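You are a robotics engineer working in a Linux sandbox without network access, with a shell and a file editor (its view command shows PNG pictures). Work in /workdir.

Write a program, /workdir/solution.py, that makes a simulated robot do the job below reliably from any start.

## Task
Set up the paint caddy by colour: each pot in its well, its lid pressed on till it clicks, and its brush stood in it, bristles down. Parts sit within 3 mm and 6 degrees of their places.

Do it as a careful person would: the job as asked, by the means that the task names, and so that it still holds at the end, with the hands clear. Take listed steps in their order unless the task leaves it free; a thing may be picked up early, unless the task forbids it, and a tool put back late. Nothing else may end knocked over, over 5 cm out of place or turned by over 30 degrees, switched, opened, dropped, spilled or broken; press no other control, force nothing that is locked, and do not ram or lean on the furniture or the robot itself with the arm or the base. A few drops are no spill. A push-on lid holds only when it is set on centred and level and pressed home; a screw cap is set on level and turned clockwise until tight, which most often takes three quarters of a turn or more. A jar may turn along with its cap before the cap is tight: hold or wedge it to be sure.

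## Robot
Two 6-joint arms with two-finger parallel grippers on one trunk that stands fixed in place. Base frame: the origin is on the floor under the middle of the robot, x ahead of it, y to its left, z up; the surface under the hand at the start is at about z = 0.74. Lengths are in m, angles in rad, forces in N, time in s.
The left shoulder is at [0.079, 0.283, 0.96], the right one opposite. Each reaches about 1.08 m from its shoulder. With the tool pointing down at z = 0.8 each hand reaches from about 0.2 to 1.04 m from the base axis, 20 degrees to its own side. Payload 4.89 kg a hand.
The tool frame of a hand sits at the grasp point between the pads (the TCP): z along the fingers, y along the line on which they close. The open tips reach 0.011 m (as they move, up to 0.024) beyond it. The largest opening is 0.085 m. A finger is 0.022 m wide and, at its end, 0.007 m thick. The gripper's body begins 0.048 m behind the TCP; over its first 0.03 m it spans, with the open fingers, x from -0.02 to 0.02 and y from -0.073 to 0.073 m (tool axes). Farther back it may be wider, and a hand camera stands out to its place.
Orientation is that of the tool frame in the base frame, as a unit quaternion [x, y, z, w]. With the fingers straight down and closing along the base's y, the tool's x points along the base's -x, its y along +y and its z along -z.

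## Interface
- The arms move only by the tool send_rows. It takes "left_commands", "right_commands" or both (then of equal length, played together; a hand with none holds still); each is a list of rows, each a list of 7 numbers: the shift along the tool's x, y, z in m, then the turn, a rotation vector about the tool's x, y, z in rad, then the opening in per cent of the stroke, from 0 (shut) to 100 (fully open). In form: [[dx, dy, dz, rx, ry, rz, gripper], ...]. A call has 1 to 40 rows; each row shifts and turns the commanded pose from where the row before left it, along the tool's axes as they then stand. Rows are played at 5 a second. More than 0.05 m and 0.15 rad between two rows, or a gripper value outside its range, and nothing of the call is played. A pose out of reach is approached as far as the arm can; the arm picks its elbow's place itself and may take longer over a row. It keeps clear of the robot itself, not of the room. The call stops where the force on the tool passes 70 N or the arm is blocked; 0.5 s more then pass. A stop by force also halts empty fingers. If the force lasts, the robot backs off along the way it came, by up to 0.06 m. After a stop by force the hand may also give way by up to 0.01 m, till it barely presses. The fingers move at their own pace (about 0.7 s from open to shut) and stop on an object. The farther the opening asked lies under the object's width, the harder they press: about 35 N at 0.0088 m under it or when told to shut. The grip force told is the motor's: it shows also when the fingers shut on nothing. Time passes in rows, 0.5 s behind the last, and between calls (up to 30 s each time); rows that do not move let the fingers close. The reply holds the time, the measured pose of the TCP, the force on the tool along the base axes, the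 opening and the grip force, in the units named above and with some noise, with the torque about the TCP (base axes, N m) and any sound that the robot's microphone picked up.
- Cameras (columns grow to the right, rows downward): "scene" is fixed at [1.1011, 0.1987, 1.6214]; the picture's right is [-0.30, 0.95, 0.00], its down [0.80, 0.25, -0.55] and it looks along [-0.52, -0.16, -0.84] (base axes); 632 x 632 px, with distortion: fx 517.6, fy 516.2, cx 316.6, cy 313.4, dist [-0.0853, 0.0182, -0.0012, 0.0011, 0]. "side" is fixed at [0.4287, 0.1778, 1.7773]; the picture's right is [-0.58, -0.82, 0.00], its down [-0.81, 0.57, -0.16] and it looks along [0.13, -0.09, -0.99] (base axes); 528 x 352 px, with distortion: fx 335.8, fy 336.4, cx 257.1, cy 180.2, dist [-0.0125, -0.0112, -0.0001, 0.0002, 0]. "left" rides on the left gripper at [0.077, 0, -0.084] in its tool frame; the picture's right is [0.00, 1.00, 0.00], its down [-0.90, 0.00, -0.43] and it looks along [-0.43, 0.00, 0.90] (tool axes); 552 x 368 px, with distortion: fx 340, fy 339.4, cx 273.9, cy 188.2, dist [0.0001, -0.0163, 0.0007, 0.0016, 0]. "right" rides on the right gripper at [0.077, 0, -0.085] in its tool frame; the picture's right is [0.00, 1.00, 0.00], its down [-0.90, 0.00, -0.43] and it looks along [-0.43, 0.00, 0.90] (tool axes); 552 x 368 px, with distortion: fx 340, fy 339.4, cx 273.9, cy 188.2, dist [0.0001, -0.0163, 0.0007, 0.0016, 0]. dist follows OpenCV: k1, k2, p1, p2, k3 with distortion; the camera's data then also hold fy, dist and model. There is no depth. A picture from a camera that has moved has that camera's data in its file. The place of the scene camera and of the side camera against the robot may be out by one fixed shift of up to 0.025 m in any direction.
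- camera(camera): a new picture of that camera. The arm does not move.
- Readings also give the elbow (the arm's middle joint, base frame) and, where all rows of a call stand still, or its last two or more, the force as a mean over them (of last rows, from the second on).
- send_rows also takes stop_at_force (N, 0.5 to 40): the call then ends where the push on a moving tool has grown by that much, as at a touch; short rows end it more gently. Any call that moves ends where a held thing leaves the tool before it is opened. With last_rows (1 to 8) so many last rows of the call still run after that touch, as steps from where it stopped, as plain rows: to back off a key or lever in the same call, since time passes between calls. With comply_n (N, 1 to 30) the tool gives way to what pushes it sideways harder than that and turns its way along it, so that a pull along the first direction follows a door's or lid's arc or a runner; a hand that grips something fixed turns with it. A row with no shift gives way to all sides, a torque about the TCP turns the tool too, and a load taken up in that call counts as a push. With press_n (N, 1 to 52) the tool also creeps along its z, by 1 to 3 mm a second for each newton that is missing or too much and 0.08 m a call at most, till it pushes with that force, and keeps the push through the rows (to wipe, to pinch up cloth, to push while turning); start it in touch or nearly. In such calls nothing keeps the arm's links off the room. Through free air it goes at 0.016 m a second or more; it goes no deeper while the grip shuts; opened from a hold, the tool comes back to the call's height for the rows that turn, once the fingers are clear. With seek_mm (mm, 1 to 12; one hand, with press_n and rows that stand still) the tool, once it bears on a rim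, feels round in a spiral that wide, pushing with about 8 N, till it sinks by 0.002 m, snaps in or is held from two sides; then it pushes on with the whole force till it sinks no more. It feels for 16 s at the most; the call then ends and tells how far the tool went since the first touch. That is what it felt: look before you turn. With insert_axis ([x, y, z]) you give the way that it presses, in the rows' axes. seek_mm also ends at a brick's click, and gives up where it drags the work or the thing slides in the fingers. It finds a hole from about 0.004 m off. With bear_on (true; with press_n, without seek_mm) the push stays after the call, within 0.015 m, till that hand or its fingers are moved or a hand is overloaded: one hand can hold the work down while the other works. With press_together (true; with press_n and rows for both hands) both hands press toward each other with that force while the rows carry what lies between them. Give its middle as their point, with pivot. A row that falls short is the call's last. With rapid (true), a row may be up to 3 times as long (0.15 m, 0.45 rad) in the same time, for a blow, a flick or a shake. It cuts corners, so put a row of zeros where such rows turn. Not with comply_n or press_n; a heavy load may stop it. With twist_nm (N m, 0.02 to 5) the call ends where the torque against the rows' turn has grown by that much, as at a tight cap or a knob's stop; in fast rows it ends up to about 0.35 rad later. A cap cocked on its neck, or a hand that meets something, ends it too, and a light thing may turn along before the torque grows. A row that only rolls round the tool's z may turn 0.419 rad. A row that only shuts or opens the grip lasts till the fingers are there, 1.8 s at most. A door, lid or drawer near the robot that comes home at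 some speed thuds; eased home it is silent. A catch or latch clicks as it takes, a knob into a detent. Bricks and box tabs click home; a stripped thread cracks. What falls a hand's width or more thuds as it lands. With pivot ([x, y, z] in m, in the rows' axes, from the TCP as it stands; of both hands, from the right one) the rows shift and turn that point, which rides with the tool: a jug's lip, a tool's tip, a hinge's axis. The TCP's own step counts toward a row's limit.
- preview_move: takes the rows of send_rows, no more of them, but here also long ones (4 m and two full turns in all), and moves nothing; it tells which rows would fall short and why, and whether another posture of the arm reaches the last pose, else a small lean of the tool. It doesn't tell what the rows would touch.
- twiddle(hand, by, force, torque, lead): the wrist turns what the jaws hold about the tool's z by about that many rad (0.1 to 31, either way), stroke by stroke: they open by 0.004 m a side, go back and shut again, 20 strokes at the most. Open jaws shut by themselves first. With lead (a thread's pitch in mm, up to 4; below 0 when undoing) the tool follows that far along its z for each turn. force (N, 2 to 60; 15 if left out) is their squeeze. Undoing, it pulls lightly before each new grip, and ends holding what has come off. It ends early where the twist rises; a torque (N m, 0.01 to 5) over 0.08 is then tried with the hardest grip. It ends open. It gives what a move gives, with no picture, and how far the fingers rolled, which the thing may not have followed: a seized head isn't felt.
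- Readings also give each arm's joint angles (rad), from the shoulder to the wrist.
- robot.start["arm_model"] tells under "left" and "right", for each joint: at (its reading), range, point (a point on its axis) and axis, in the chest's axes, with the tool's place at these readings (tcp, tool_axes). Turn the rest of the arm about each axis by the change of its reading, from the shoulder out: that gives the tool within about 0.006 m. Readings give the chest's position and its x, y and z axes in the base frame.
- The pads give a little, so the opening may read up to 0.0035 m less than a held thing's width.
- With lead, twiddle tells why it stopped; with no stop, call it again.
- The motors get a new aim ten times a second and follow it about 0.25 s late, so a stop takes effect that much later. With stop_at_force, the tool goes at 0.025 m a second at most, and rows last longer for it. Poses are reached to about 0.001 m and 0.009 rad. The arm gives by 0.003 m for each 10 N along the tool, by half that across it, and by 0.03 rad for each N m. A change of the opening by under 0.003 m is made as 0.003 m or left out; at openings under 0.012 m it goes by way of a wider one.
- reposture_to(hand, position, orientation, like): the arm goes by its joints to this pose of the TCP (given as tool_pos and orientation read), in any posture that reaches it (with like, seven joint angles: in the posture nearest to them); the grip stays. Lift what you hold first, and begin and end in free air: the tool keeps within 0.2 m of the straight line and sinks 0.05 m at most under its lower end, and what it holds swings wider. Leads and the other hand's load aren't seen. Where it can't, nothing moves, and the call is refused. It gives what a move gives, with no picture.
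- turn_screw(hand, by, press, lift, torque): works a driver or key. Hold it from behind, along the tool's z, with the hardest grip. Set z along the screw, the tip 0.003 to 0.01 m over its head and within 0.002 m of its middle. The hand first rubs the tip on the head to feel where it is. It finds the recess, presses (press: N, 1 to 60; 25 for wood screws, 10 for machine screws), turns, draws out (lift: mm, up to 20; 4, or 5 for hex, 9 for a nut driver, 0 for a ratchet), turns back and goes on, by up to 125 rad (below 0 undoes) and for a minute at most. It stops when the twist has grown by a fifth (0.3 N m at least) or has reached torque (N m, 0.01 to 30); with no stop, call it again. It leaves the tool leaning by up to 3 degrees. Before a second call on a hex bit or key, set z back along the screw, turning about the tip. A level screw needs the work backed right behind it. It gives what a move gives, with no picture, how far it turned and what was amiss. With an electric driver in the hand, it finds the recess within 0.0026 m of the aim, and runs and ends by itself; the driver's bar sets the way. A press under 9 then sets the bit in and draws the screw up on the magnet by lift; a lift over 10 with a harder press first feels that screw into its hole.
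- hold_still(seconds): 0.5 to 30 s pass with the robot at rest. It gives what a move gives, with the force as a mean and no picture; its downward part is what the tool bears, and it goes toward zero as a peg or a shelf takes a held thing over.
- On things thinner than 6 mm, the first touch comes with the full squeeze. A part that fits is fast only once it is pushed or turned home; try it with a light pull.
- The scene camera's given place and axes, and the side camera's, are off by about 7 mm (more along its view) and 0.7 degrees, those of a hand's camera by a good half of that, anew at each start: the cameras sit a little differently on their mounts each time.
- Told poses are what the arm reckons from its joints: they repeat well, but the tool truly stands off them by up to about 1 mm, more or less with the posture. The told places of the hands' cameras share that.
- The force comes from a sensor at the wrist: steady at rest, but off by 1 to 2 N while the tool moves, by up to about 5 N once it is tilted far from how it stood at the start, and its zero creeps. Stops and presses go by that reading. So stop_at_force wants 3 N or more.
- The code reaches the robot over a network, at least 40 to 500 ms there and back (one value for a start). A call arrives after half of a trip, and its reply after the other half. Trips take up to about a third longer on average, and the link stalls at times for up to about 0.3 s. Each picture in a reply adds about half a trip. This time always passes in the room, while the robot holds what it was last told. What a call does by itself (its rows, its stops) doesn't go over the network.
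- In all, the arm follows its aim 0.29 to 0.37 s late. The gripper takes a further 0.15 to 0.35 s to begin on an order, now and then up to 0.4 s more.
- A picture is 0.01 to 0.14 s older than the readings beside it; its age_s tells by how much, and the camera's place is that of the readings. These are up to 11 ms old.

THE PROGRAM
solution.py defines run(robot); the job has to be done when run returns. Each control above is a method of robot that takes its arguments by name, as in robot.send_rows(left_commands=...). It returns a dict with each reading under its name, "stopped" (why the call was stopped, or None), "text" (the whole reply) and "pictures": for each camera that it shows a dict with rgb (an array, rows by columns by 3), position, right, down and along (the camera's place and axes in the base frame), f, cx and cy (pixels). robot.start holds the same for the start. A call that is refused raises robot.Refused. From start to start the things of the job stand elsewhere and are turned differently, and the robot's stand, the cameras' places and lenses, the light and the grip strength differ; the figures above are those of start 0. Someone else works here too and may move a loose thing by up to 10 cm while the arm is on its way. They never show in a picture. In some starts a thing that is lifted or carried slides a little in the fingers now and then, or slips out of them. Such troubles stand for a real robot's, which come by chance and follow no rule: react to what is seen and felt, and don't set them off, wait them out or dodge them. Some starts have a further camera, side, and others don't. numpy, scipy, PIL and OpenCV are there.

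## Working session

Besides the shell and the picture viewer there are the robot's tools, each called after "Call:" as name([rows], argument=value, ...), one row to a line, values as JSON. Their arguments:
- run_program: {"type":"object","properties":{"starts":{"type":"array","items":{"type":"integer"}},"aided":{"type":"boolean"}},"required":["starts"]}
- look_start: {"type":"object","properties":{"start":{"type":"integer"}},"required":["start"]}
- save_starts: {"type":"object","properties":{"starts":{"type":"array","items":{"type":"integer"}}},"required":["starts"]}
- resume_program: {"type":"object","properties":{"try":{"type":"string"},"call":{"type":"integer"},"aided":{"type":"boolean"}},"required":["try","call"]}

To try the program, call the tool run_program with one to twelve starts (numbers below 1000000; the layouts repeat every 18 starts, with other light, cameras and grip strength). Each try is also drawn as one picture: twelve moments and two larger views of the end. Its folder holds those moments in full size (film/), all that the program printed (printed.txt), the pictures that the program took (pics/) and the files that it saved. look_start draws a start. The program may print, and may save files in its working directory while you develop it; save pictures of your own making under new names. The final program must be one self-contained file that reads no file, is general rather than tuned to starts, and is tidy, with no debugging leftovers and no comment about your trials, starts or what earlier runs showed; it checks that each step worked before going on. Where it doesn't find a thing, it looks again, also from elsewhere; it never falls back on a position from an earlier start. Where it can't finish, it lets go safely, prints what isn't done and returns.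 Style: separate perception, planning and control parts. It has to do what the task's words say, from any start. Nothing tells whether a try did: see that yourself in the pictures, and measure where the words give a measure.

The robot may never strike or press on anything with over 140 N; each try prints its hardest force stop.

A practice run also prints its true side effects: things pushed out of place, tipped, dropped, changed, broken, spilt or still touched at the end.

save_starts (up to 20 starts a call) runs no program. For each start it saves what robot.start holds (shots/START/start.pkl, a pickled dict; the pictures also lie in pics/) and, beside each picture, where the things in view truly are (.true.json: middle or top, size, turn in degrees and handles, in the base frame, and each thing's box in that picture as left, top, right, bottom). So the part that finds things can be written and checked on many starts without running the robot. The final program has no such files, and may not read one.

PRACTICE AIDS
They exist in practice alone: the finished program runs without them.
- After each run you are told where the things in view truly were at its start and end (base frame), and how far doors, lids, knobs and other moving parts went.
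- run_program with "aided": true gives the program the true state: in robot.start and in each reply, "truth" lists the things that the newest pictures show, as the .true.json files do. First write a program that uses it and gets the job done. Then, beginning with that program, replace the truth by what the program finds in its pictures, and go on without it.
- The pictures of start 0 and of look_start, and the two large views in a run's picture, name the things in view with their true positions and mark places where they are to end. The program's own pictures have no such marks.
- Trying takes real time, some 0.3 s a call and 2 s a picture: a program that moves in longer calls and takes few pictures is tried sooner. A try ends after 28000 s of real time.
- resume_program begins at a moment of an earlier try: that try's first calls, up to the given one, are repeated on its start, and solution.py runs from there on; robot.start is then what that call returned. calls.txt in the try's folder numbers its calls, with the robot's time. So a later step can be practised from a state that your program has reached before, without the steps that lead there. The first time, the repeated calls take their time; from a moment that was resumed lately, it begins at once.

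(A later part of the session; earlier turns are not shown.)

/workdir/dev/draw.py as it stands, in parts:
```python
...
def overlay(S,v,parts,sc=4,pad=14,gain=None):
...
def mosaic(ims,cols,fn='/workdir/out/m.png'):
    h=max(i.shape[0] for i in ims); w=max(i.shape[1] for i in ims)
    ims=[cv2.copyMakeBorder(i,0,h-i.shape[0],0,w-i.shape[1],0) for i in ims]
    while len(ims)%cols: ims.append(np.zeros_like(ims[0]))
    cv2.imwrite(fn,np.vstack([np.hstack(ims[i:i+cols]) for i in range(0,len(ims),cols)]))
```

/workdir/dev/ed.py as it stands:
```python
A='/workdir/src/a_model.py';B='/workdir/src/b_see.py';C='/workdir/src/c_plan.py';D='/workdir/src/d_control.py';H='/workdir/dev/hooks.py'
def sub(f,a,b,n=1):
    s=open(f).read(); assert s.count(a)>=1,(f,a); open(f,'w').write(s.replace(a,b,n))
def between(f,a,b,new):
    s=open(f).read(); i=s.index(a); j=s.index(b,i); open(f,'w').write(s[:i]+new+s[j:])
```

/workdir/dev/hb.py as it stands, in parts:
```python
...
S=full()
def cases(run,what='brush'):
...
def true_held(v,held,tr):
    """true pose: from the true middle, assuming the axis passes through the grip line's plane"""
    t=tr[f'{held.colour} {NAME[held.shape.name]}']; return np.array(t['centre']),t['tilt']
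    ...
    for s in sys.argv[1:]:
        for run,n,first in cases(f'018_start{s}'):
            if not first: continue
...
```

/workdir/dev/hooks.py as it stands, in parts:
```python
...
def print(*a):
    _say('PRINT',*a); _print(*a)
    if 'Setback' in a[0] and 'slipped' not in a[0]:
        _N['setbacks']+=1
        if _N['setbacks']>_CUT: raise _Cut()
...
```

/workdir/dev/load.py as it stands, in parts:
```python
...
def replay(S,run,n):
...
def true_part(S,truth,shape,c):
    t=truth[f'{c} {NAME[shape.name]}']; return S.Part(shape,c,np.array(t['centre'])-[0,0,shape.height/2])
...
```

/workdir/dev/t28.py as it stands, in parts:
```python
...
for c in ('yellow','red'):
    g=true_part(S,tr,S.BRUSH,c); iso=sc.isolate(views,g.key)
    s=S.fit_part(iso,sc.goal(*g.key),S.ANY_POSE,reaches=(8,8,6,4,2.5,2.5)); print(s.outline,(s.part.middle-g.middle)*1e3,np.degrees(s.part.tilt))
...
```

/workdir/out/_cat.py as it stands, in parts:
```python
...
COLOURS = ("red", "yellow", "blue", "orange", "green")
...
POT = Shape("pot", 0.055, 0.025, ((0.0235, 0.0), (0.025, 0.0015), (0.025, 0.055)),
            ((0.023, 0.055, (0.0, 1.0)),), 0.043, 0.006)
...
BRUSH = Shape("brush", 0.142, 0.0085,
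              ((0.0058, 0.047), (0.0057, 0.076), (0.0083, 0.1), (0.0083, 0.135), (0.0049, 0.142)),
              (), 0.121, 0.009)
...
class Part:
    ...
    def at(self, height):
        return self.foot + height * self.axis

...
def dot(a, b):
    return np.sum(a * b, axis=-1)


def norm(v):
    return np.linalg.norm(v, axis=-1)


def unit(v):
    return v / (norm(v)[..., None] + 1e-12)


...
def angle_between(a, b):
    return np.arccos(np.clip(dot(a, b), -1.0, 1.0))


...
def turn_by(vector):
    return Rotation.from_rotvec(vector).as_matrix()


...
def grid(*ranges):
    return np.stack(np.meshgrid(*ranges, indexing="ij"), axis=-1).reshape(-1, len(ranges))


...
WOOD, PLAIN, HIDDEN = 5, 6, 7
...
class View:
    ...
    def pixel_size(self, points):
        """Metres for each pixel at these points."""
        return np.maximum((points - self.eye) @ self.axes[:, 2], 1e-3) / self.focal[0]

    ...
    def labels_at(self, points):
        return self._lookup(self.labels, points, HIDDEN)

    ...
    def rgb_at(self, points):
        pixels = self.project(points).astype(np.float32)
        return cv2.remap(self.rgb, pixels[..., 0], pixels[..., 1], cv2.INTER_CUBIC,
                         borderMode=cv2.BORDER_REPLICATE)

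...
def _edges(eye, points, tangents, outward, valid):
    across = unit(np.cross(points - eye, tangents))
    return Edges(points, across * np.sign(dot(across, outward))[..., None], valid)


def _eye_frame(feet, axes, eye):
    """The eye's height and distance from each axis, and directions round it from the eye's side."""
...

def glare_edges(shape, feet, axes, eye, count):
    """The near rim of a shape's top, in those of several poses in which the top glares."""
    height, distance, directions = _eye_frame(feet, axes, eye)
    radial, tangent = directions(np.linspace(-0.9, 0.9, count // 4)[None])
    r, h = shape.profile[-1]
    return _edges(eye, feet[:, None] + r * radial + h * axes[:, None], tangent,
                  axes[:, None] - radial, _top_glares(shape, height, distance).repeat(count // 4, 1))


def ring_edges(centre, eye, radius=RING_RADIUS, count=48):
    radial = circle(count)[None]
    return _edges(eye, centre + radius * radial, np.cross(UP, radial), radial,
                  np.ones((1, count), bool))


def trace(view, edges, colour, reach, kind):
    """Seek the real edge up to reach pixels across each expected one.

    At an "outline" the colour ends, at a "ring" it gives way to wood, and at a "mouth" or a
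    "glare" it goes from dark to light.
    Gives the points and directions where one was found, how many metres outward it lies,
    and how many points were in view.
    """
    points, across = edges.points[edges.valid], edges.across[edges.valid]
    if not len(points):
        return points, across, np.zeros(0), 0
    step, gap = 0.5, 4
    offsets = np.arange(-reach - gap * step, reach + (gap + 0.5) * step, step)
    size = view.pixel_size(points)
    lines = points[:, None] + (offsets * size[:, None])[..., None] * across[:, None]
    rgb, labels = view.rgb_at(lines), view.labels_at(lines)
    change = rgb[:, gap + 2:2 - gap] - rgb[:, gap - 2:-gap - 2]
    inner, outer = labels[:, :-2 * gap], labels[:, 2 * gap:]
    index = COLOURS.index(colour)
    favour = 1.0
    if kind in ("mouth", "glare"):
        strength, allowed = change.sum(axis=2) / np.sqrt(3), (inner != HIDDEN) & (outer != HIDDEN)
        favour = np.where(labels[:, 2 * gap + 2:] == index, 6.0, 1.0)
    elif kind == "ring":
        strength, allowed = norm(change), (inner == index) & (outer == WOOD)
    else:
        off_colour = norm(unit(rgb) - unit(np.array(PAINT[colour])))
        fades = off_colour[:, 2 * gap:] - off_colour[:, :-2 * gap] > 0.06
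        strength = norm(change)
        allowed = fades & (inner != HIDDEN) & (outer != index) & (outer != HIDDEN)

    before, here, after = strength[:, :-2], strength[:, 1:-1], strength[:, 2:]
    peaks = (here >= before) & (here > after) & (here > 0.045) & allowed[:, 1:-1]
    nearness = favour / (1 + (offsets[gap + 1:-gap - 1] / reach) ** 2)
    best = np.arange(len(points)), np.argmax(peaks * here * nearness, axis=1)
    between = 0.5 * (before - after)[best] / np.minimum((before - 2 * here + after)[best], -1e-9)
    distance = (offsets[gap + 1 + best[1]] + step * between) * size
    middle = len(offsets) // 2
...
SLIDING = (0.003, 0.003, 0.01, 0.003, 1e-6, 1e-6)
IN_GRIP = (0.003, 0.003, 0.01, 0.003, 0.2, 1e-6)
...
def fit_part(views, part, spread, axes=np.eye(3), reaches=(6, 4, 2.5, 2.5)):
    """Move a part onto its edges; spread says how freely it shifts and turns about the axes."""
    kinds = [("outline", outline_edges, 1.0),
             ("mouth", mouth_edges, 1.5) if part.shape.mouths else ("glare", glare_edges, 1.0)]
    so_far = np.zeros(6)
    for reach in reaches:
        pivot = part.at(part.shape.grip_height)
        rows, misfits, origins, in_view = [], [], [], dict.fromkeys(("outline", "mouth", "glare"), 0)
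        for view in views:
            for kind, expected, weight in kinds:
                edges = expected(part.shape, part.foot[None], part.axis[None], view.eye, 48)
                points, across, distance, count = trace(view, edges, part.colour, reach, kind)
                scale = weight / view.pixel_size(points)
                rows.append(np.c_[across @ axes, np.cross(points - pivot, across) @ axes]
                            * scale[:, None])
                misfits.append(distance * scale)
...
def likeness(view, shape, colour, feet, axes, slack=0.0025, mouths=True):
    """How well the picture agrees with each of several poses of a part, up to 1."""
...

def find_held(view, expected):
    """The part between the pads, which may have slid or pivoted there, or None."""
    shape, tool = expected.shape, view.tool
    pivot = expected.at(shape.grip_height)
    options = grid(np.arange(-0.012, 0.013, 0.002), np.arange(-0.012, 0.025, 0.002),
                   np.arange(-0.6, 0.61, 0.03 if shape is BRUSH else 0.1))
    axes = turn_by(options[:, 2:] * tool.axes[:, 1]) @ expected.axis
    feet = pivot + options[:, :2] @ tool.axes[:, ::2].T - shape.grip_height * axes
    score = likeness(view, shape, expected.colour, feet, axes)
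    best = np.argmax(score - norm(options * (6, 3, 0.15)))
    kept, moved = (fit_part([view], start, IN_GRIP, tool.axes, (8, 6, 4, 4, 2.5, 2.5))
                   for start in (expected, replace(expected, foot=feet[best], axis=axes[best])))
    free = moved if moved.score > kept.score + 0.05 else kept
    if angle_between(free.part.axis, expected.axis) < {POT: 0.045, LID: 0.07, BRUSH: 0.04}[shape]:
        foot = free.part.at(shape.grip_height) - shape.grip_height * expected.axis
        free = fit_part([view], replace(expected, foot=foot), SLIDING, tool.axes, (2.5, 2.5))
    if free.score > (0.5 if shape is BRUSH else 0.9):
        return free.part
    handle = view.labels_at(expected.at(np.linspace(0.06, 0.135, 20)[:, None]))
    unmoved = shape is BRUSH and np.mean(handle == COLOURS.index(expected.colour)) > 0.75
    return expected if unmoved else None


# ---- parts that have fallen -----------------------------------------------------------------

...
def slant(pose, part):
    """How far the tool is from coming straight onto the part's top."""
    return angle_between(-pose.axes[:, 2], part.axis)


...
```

View /workdir/out/m.png

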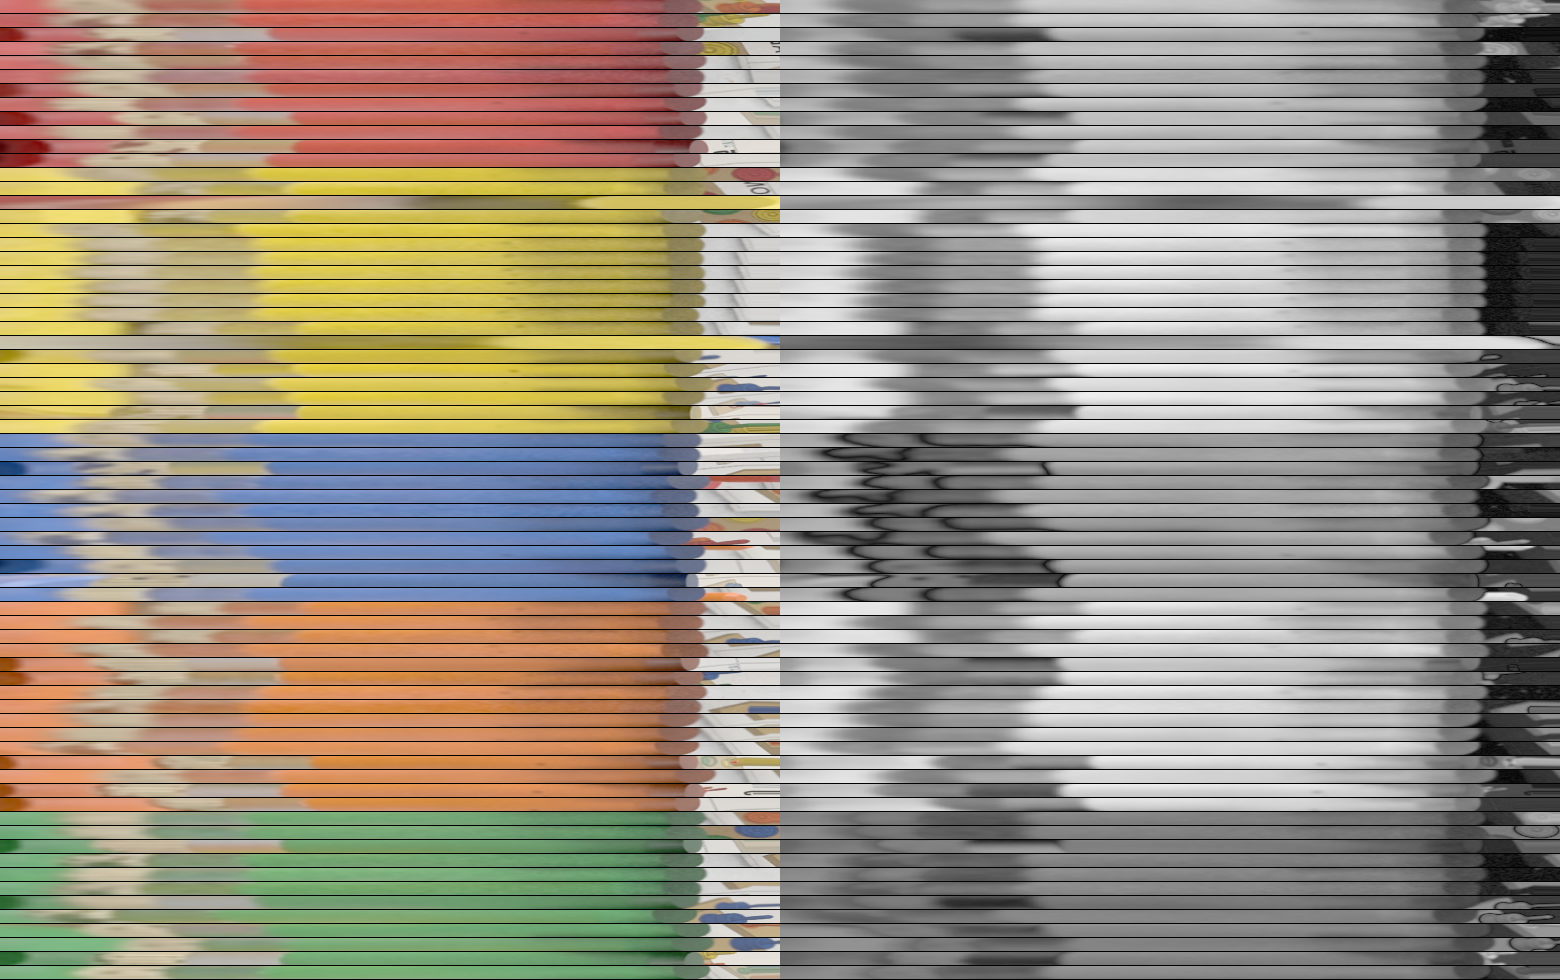

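```bash
cd /workdir/dev; cp -r ../src ../src_v3a; python - <<'E'
from ed import *
between(B,'def glare_edges','def ring_edges','''def seam_edges(shape, feet, axes, eye, count):
    """The rims at both ends of a shape's coloured part, as far as they face the eye."""
    height, distance, directions = _eye_frame(feet, axes, eye)
    azimuths = np.linspace(-np.pi, np.pi, count // 2, endpoint=False)[None]
    radial, tangent = directions(azimuths)
    near = (np.abs(azimuths) < 1.0) & (distance > 2 * shape.radius)
    open_top = height - shape.height > 0.25 * distance
    pieces = [(feet[:, None] + r * radial + h * axes[:, None], tangent, radial, valid)
              for (r, h), valid in ((shape.profile[0], near), (shape.profile[-1], near | open_top))]
    return _edges(eye, *(np.concatenate(column, axis=1) for column in zip(*pieces)))


''')
sub(B,'''    At an "outline" the colour ends, at a "ring" it gives way to wood, and at a "mouth" or a
    "glare" it goes from dark to light.''','''    At an "outline" the colour ends, at a "ring" it gives way to wood, at a "mouth" it goes from
    dark to light, and at a "seam" it changes in any way.''')
sub(B,'''    if kind in ("mouth", "glare"):
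        strength, allowed = change.sum(axis=2) / np.sqrt(3), (inner != HIDDEN) & (outer != HIDDEN)
        favour = np.where(labels[:, 2 * gap + 2:] == index, 6.0, 1.0)
''','''    unhidden = (inner != HIDDEN) & (outer != HIDDEN)
    if kind == "mouth":
        strength, allowed = change.sum(axis=2) / np.sqrt(3), unhidden
        favour = np.where(labels[:, 2 * gap + 2:] == index, 6.0, 1.0)
    elif kind == "seam":
        strength, allowed = norm(change), unhidden
''')
sub(B,'''allowed = fades & (inner != HIDDEN) & (outer != index) & (outer != HIDDEN)''','''allowed = fades & unhidden & (outer != index)''')
sub(B,'''("glare", glare_edges, 1.0)''','''("seam", seam_edges, 1.0)''')
sub(B,'''("outline", "mouth", "glare")''','''("outline", "mouth", "seam")''')
between(B,'def find_held(','# ---- parts that have fallen','''def poses_in_grip(view, expected, shift_step, turn_step):
    """Feet and axes that a held part may have got to between the pads, and how far off each is."""
    shape, closing = expected.shape, view.tool.axes[:, 1]
    options = grid(np.arange(-0.012, 0.0121, shift_step), np.arange(-0.012, 0.0301, shift_step),
                   np.arange(-0.6, 0.601, turn_step))
    axes = turn_by(options[:, 2:] * closing) @ expected.axis
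    shifts = options[:, :2] @ [np.cross(closing, expected.axis), -expected.axis]
    return expected.at(shape.grip_height) + shifts - shape.grip_height * axes, axes, options


def handle_end(view, brush):
    """The line of sight to where a held brush's handle ends, or None.

    There its colour first gets weaker: beyond, the shiny ferrule may mirror the same colour.
    """
    start, closing = brush.at(0.095), view.tool.axes[:, 1]
    onward = unit(np.cross(start - view.eye, closing))
    onward *= np.sign(dot(onward, -brush.axis))
    line = start + np.arange(400)[:, None] * 0.5 * view.pixel_size(start) * onward
    strip = line[:, None] + np.outer(np.linspace(-0.0012, 0.0012, 5), closing)
    strength = np.median(np.ptp(view.rgb_at(strip), axis=2), axis=1)
    drop = 1 - strength[8:] / (strength[:-8] + 0.01)
    first = np.argmax(drop > 0.2)
    if drop[first] <= 0.2 or view.labels_at(line[first]) != COLOURS.index(brush.colour):
        return None
    fall = strength[first:first + 12] - strength[first + 4:first + 16]
    return unit(line[first + 2 + fall.argmax()] - view.eye)


def find_held_brush(view, expected):
    """A held brush as the two ends of its handle show it, or None."""
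    sight = handle_end(view, expected)
    if sight is None:
        return None
    feet, axes, options = poses_in_grip(view, expected, 0.00075, 0.01)
    radius, height = BRUSH.profile[0]
    ends = feet + height * axes + radius * _eye_frame(feet, axes, view.eye)[2](np.zeros((1, 1)))[0][:, 0]
    onward = np.cross(sight, view.tool.axes[:, 1])
    fitting = np.abs(dot(ends - view.eye, onward)) < 0.0005
    if not fitting.any():
        return None
    feet, axes, options = feet[fitting], axes[fitting], options[fitting]
    edges = seam_edges(BRUSH, feet, axes, view.eye, 48)
    margin = 2 * view.pixel_size(edges.points)[..., None] * edges.across
    contrast = norm(view.rgb_at(edges.points + margin) - view.rgb_at(edges.points - margin))
    score = np.sum(np.minimum(contrast / 0.15, 1) * edges.valid, axis=1) / (edges.valid.sum(axis=1) + 1)
    best = np.argmax(score - norm(options * (60, 8, 0.3)))
    brush = replace(expected, foot=feet[best], axis=axes[best])
    sighting = fit_part([view], brush, IN_GRIP, view.tool.axes, (4, 2.5, 2.5))
    return sighting.part if sighting.outline > 0.25 else None


def find_held(view, expected):
    """The part between the pads, which may have slid or pivoted there, or None."""
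    shape, tool = expected.shape, view.tool
    if shape is BRUSH:
        return find_held_brush(view, expected)
    feet, axes, options = poses_in_grip(view, expected, 0.002, 0.1)
    score = likeness(view, shape, expected.colour, feet, axes)
    best = np.argmax(score - norm(options * (6, 3, 0.15)))
    kept, moved = (fit_part([view], start, IN_GRIP, tool.axes, (8, 6, 4, 4, 2.5, 2.5))
                   for start in (expected, replace(expected, foot=feet[best], axis=axes[best])))
    free = moved if moved.score > kept.score + 0.05 else kept
    if angle_between(free.part.axis, expected.axis) < (0.045 if shape is POT else 0.07):
        foot = free.part.at(shape.grip_height) - shape.grip_height * expected.axis
        free = fit_part([view], replace(expected, foot=foot), SLIDING, tool.axes, (2.5, 2.5))
    return free.part if free.score > 0.9 else None


''')
E
cat > hb4.py <<'E'
from hb import *
import cv2
allc=[c for s in range(36,48) for c in cases(f'018_start{s}')]
res=[];ims=[]
for run,n,first in allc:
    if not first: continue
    v,held,tr=replay(S,run,n); c,tilt=true_held(v,held,tr)
    t0=time.time(); f=S.find_held(v,held); dt=time.time()-t0
    if f is None: print(run,n,held.colour,'NONE',np.degrees(S.slant(v.tool,held)).round()); ims.append(overlay(S,v,[(held,(255,0,0))],sc=3,pad=22)); continue
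    # error in the tool frame relative to the lid's error in the same picture
    side=v.tool.axes[:,1]; fw=np.cross(side,S.UP); M=np.array([fw,side,S.UP])
    lid=S.true_part(S,tr,S.LID,held.colour) if hasattr(S,'true_part') else true_part(S,tr,S.LID,held.colour)
    fl=S.fit_part([v],lid,S.STANDING); le=fl.part.middle-lid.middle
    e=M@(f.middle-c-le)*1e3; e0=M@(held.middle-c-le)*1e3
    g=M@(f.at(.121)-held.at(.121))*1e3
    res.append(e)
    bad=np.abs(e[:2]).max()>1.6 or abs(e[2])>3
    if bad or '-v' in sys.argv: print(run,n,held.colour,'slant',np.degrees(S.slant(v.tool,held)).round(),'before',e0.round(1),'after',e.round(1),'grip moved',g.round(1),'tilt',round(np.degrees(f.tilt),1),tilt,round(dt,2))
    if bad: ims.append(overlay(S,v,[(held,(255,0,0)),(f,(255,0,255))],sc=3,pad=22))
res=np.array(res); print(len(res),np.median(res,0).round(2),(1.48*np.median(np.abs(res-np.median(res,0)),0)).round(2))
if ims: mosaic(ims[:12],6)
E
python hb4.py -v
```

```text
018_start36 414 blue slant 0.0 before [ 1.   1.2 -0.5] after [-0.4  0.5 -0.2] grip moved [-1.7 -0.4  0.3] tilt 0.1 0 0.13
018_start36 439 yellow slant 1.0 before [-0.4  1.2  0.7] after [-1.2  0.7  1.5] grip moved [-0.7 -0.2  0.8] tilt 0.5 1 0.1
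018_start36 464 red slant 0.0 before [ 1.7  0.9 -0.6] after [ 0.2  0.3 -0.7] grip moved [-1.3 -0.2 -0.1] tilt 0.7 1 0.1
018_start36 490 green slant 0.0 before [0.7 0.6 0.2] after [-0.4  0.3  1.1] grip moved [-1.3 -0.5  0.9] tilt 0.3 0 0.1
018_start36 514 orange NONE 3.0
018_start36 832 orange slant 4.0 before [ 1.2 -0.6 -0.3] after [ 0.2 -0.5 -0.1] grip moved [-1.4  0.1  0.2] tilt 0.7 1 0.1
018_start37 370 blue slant 0.0 before [ 3.2  0.4 -0.1] after [0.8 0.6 0.4] grip moved [-2.3  0.1  0.5] tilt 0.3 1 0.11
018_start37 396 yellow slant 2.0 before [-1.6 -1.  -0.5] after [-0.2 -0.1  0.8] grip moved [-1.1  0.7  1.3] tilt 2.7 2 0.1
018_start37 482 red slant 0.0 before [ 2.  -0.5 -0.1] after [0.1 0.  0.1] grip moved [-2.2  0.5  0.2] tilt 0.3 1 0.11
018_start37 506 green slant 0.0 before [ 1.2 -0.5  0.2] after [ 0.4 -0.1  0.8] grip moved [-0.8  0.8  0.6] tilt 0.5 1 0.1
018_start37 530 orange slant 3.0 before [-2.4 -0.3  0.6] after [ 0.  -0.   1.1] grip moved [-0.   0.3  0.5] tilt 2.9 3 0.1
018_start37 671 orange slant 3.0 before [ 0.   0.6 -0.5] after [-0.6  0.3  0.4] grip moved [-1.   0.1  0.9] tilt 0.6 0 0.09
018_start38 436 blue slant 17.0 before [1.5 1.1 0.2] after [-0.1  0.   1. ] grip moved [-1.6 -1.3  0.8] tilt 0.5 1 0.1
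018_start38 461 green NONE 17.0
018_start38 551 yellow NONE 44.0
018_start38 701 orange slant 17.0 before [0.1 1.1 0.6] after [-6.1 -0.4 13.7] grip moved [-1.1 -1.6 12.9] tilt 5.6 0 0.11
018_start38 727 red slant 9.0 before [ 0.7  0.9 -0.7] after [ 0.1 -0.5  0.7] grip moved [-1.  -1.6  1.4] tilt 0.4 0 0.11
018_start39 410 red slant 0.0 before [ 2.1 -0.  -0. ] after [-0.5 -0.2  2.3] grip moved [-3.  -0.6  2.3] tilt 0.8 0 0.11
018_start39 435 orange slant 9.0 before [-0.7  0.5 -0. ] after [-5.4  0.4 11.2] grip moved [-5.5 -0.1 11.2] tilt 0.9 1 0.11
018_start39 460 yellow slant 3.0 before [-2.   0.1 -0.2] after [-1.2 -0.5  1.9] grip moved [-2.1 -1.   2. ] tilt 3.2 3 0.1
018_start39 575 green slant 0.0 before [ 1.1 -0.6  0.3] after [-0.9 -0.8  1.7] grip moved [-2.3 -0.5  1.4] tilt 0.6 0 0.1
018_start39 599 blue slant 0.0 before [-0.4 -0.1  0.5] after [-0.7 -0.4  1.6] grip moved [-0.6 -0.8  1.2] tilt 0.5 0 0.11
018_start40 373 blue slant 0.0 before [ 2.8  1.  -0.4] after [-0.6  0.7 -0. ] grip moved [-3.2 -0.4  0.3] tilt 0.5 1 0.1
018_start40 399 yellow slant 0.0 before [1.4 0.6 0.7] after [-0.   0.2  1.1] grip moved [-1.2 -0.2  0.4] tilt 0.5 1 0.11
018_start40 432 red slant 1.0 before [ 1.4  0.8 -0. ] after [ 0.5 -0.4  0.7] grip moved [-1.1 -1.1  0.8] tilt 0.1 0 0.11
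018_start40 458 green slant 0.0 before [-0.2  0.1  0.4] after [-1.1 -0.   1.2] grip moved [-1.1 -0.3  0.8] tilt 0.4 1 0.11
018_start40 485 orange slant 0.0 before [-0.3 -0.3 -0.3] after [-0.5 -0.4  0.5] grip moved [-0.8 -0.2  0.8] tilt 0.8 0 0.1
018_start41 407 green slant 1.0 before [ 2.  -0.9  0.2] after [ 0.7 -0.4 -0. ] grip moved [-1.2  0.2 -0.2] tilt 0.6 1 0.1
018_start41 433 orange slant 0.0 before [ 1.9 -0.6  0.2] after [0.1 0.2 1.1] grip moved [-2.2  0.4  0.9] tilt 0.5 0 0.11
018_start41 457 blue slant 0.0 before [ 1.2 -0.9  0.4] after [-0.2 -0.5  0.1] grip moved [-1.5  0.3 -0.2] tilt 0.5 1 0.1
018_start41 482 yellow slant 0.0 before [-0.4  0.3  0.7] after [-1.5  0.7  1.8] grip moved [-1.4  0.3  1. ] tilt 0.3 0 0.11
018_start41 613 yellow slant 0.0 before [-0.3 -0.5  0.4] after [-0.5 -0.2  0.5] grip moved [-0.6  0.2  0.1] tilt 0.5 1 0.1
018_start41 748 yellow slant 0.0 before [0.1 0.3 0.6] after [-0.9  0.8  1.4] grip moved [-1.   0.4  0.7] tilt 0.1 1 0.1
018_start41 881 yellow slant 0.0 before [-0.1 -0.   0.4] after [-0.7  0.   1.4] grip moved [-1.1 -0.   1. ] tilt 0.9 0 0.1
018_start41 1011 yellow slant 1.0 before [-0.6 -0.1  0.5] after [-0.8  0.7  0.8] grip moved [-0.3  0.7  0.3] tilt 0.4 1 0.11
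018_start41 1133 red slant 1.0 before [ 0.8 -0.8  0.6] after [ 0.4 -0.1  0.5] grip moved [-0.4  0.4 -0.1] tilt 0.0 1 0.1
018_start41 1187 yellow slant 0.0 before [-0.6 -0.3  2.1] after [-1.2  0.4  1.4] grip moved [-1.   0.5 -0.6] tilt 0.9 0 0.1
018_start41 1339 yellow slant 3.0 before [-3.2 -0.5 -0.3] after [-1.   0.1  1. ] grip moved [-0.5  0.5  1.1] tilt 3.2 2 0.1
018_start41 1382 yellow slant 43.0 before [-1.4 -0.3  3.5] after [-2.4  0.1 17.1] grip moved [ 2.1  0.4 13.5] tilt 3.7 1 0.09
018_start42 408 red slant 8.0 before [0.6 1.  0.2] after [ 0.9 -0.5 -0.2] grip moved [ 0.5 -1.6 -0.3] tilt 0.3 0 0.11
018_start42 434 yellow slant 8.0 before [-0.3  1.6 -0.1] after [ 0.5  0.3 -0.7] grip moved [ 1.  -1.7 -0.6] tilt 0.6 1 0.11
018_start42 458 blue slant 0.0 before [-0.5  1.7 -0.4] after [ 0.9  0.4 -1.6] grip moved [ 1.7 -1.6 -1.2] tilt 0.7 1 0.1
018_start42 485 orange NONE 0.0
018_start42 642 orange NONE 1.0
018_start42 667 green slant 9.0 before [ 2.2  1.7 -0.4] after [2.2 0.6 1. ] grip moved [ 4.4 -1.   1.1] tilt 5.0 1 0.11
018_start43 390 blue slant 0.0 before [3.7 0.9 0.3] after [  3.2  -0.2 -11.2] grip moved [ -2.3  -0.9 -11.6] tilt 2.1 0 0.1
018_start43 415 green slant 0.0 before [ 3.3  1.2 -0.1] after [ 1.5 -0.1  2. ] grip moved [ 2.5 -1.1  2. ] tilt 4.8 0 0.11
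018_start43 444 yellow slant 2.0 before [-3.3  1.7  0.4] after [-0.1  0.7 -4.1] grip moved [-2.9 -0.6 -5. ] tilt 7.4 3 0.1
018_start43 528 orange slant 0.0 before [ 2.5  1.6 -0. ] after [-4.7 -0.5 13.4] grip moved [-6.4 -2.2 13.4] tilt 1.0 0 0.1
018_start43 553 red slant 1.0 before [1.3 0.9 0.1] after [ 2.2  0.2 -8.5] grip moved [-1.5 -0.3 -8.7] tilt 3.0 1 0.11
018_start44 395 red slant 9.0 before [-2.7  0.7  0.1] after [-0.1  0.   0.5] grip moved [ 1.7 -0.8  0.4] tilt 1.1 1 0.11
018_start44 422 orange slant 20.0 before [-4.6  1.  -0.2] after [-0.3  0.5  0. ] grip moved [ 1.3 -0.7  0.2] tilt 3.4 3 0.11
018_start44 448 yellow slant 0.0 before [-1.4  1.3 -0.4] after [-1.   0.5  1.4] grip moved [ 0.1 -1.   1.8] tilt 0.4 0 0.11
018_start44 558 green slant 1.0 before [-1.1  1.7  0.1] after [-0.6  0.6  0.9] grip moved [ 0.3 -1.2  0.8] tilt 0.5 0 0.1
018_start44 584 blue slant 1.0 before [0.4 0.4 0.1] after [-0.7 -0.5  0.7] grip moved [-1.1 -1.2  0.6] tilt 0.5 1 0.1
018_start45 371 blue slant 8.0 before [-0.7  0.7 -0.4] after [ 0.2  0.3 -0.3] grip moved [ 0.9 -0.7  0.1] tilt 0.8 1 0.1
018_start45 399 green slant 1.0 before [-2.8  0.1  0.3] after [-0.2  0.   0.7] grip moved [ 1.4 -0.6  0.4] tilt 1.8 1 0.11
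018_start45 424 yellow slant 2.0 before [-3.2  0.9  0.1] after [ 1.5  0.3 -8.7] grip moved [-0.7 -0.2 -9.1] tilt 6.2 2 0.11
018_start45 450 orange slant 0.0 before [-2.8  0.7  0.1] after [-0.9 -0.3  0.1] grip moved [ 1.8 -1.2 -0. ] tilt 0.2 1 0.12
018_start45 474 red slant 0.0 before [1.5 0.9 0. ] after [ 0.5  0.2 -0.8] grip moved [-0.9 -0.8 -0.8] tilt 0.3 1 0.12
018_start46 421 red slant 17.0 before [-2.8 -0.2 -0.7] after [-4.1  0.8  8.2] grip moved [2.2 1.2 8.8] tilt 3.9 0 0.11
018_start46 446 yellow slant 26.0 before [-2.5 -0.8 -0.8] after [-0.2 -0.2  0.3] grip moved [2.4 0.6 1.2] tilt 0.3 1 0.12
018_start46 472 blue slant 26.0 before [ 0.5 -1.5 -0.3] after [-0.5  0.1  1.3] grip moved [-1.3  1.3  1.5] tilt 0.3 0 0.12
018_start46 498 orange slant 17.0 before [-0.5 -1.1 -0.4] after [-0.2 -0.4  1. ] grip moved [0.3 1.1 1.5] tilt 0.4 1 0.13
018_start46 522 green slant 17.0 before [-0.4 -0.7 -0.4] after [0.3 0.2 2.8] grip moved [4.3 1.  3. ] tilt 4.4 1 0.11
018_start47 409 red slant 8.0 before [ 0.6  0.5 -1.1] after [ 0.9 -0.  -1.2] grip moved [ 0.1 -1.  -0.1] tilt 0.7 0 0.11
018_start47 435 orange slant 11.0 before [-3.6  0.8 -0.8] after [ 0.3 -0.3 -0.9] grip moved [ 1.3 -0.9 -0.2] tilt 3.0 3 0.12
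018_start47 459 yellow slant 1.0 before [-0.4 -0.4  0.3] after [-0.2 -0.7  0.6] grip moved [ 0.3 -0.8  0.3] tilt 0.5 1 0.12
018_start47 493 green slant 1.0 before [-0.7  1.   0.3] after [-0.6  0.7  5.4] grip moved [ 3.1 -0.3  5. ] tilt 3.6 1 0.12
018_start47 518 blue slant 0.0 before [0.9 0.4 0. ] after [ 0.8 -0.3 -0.5] grip moved [ 0.2 -0.9 -0.5] tilt 0.4 1 0.12
65 [-0.21  0.04  0.72] [0.76 0.5  1.05]
```

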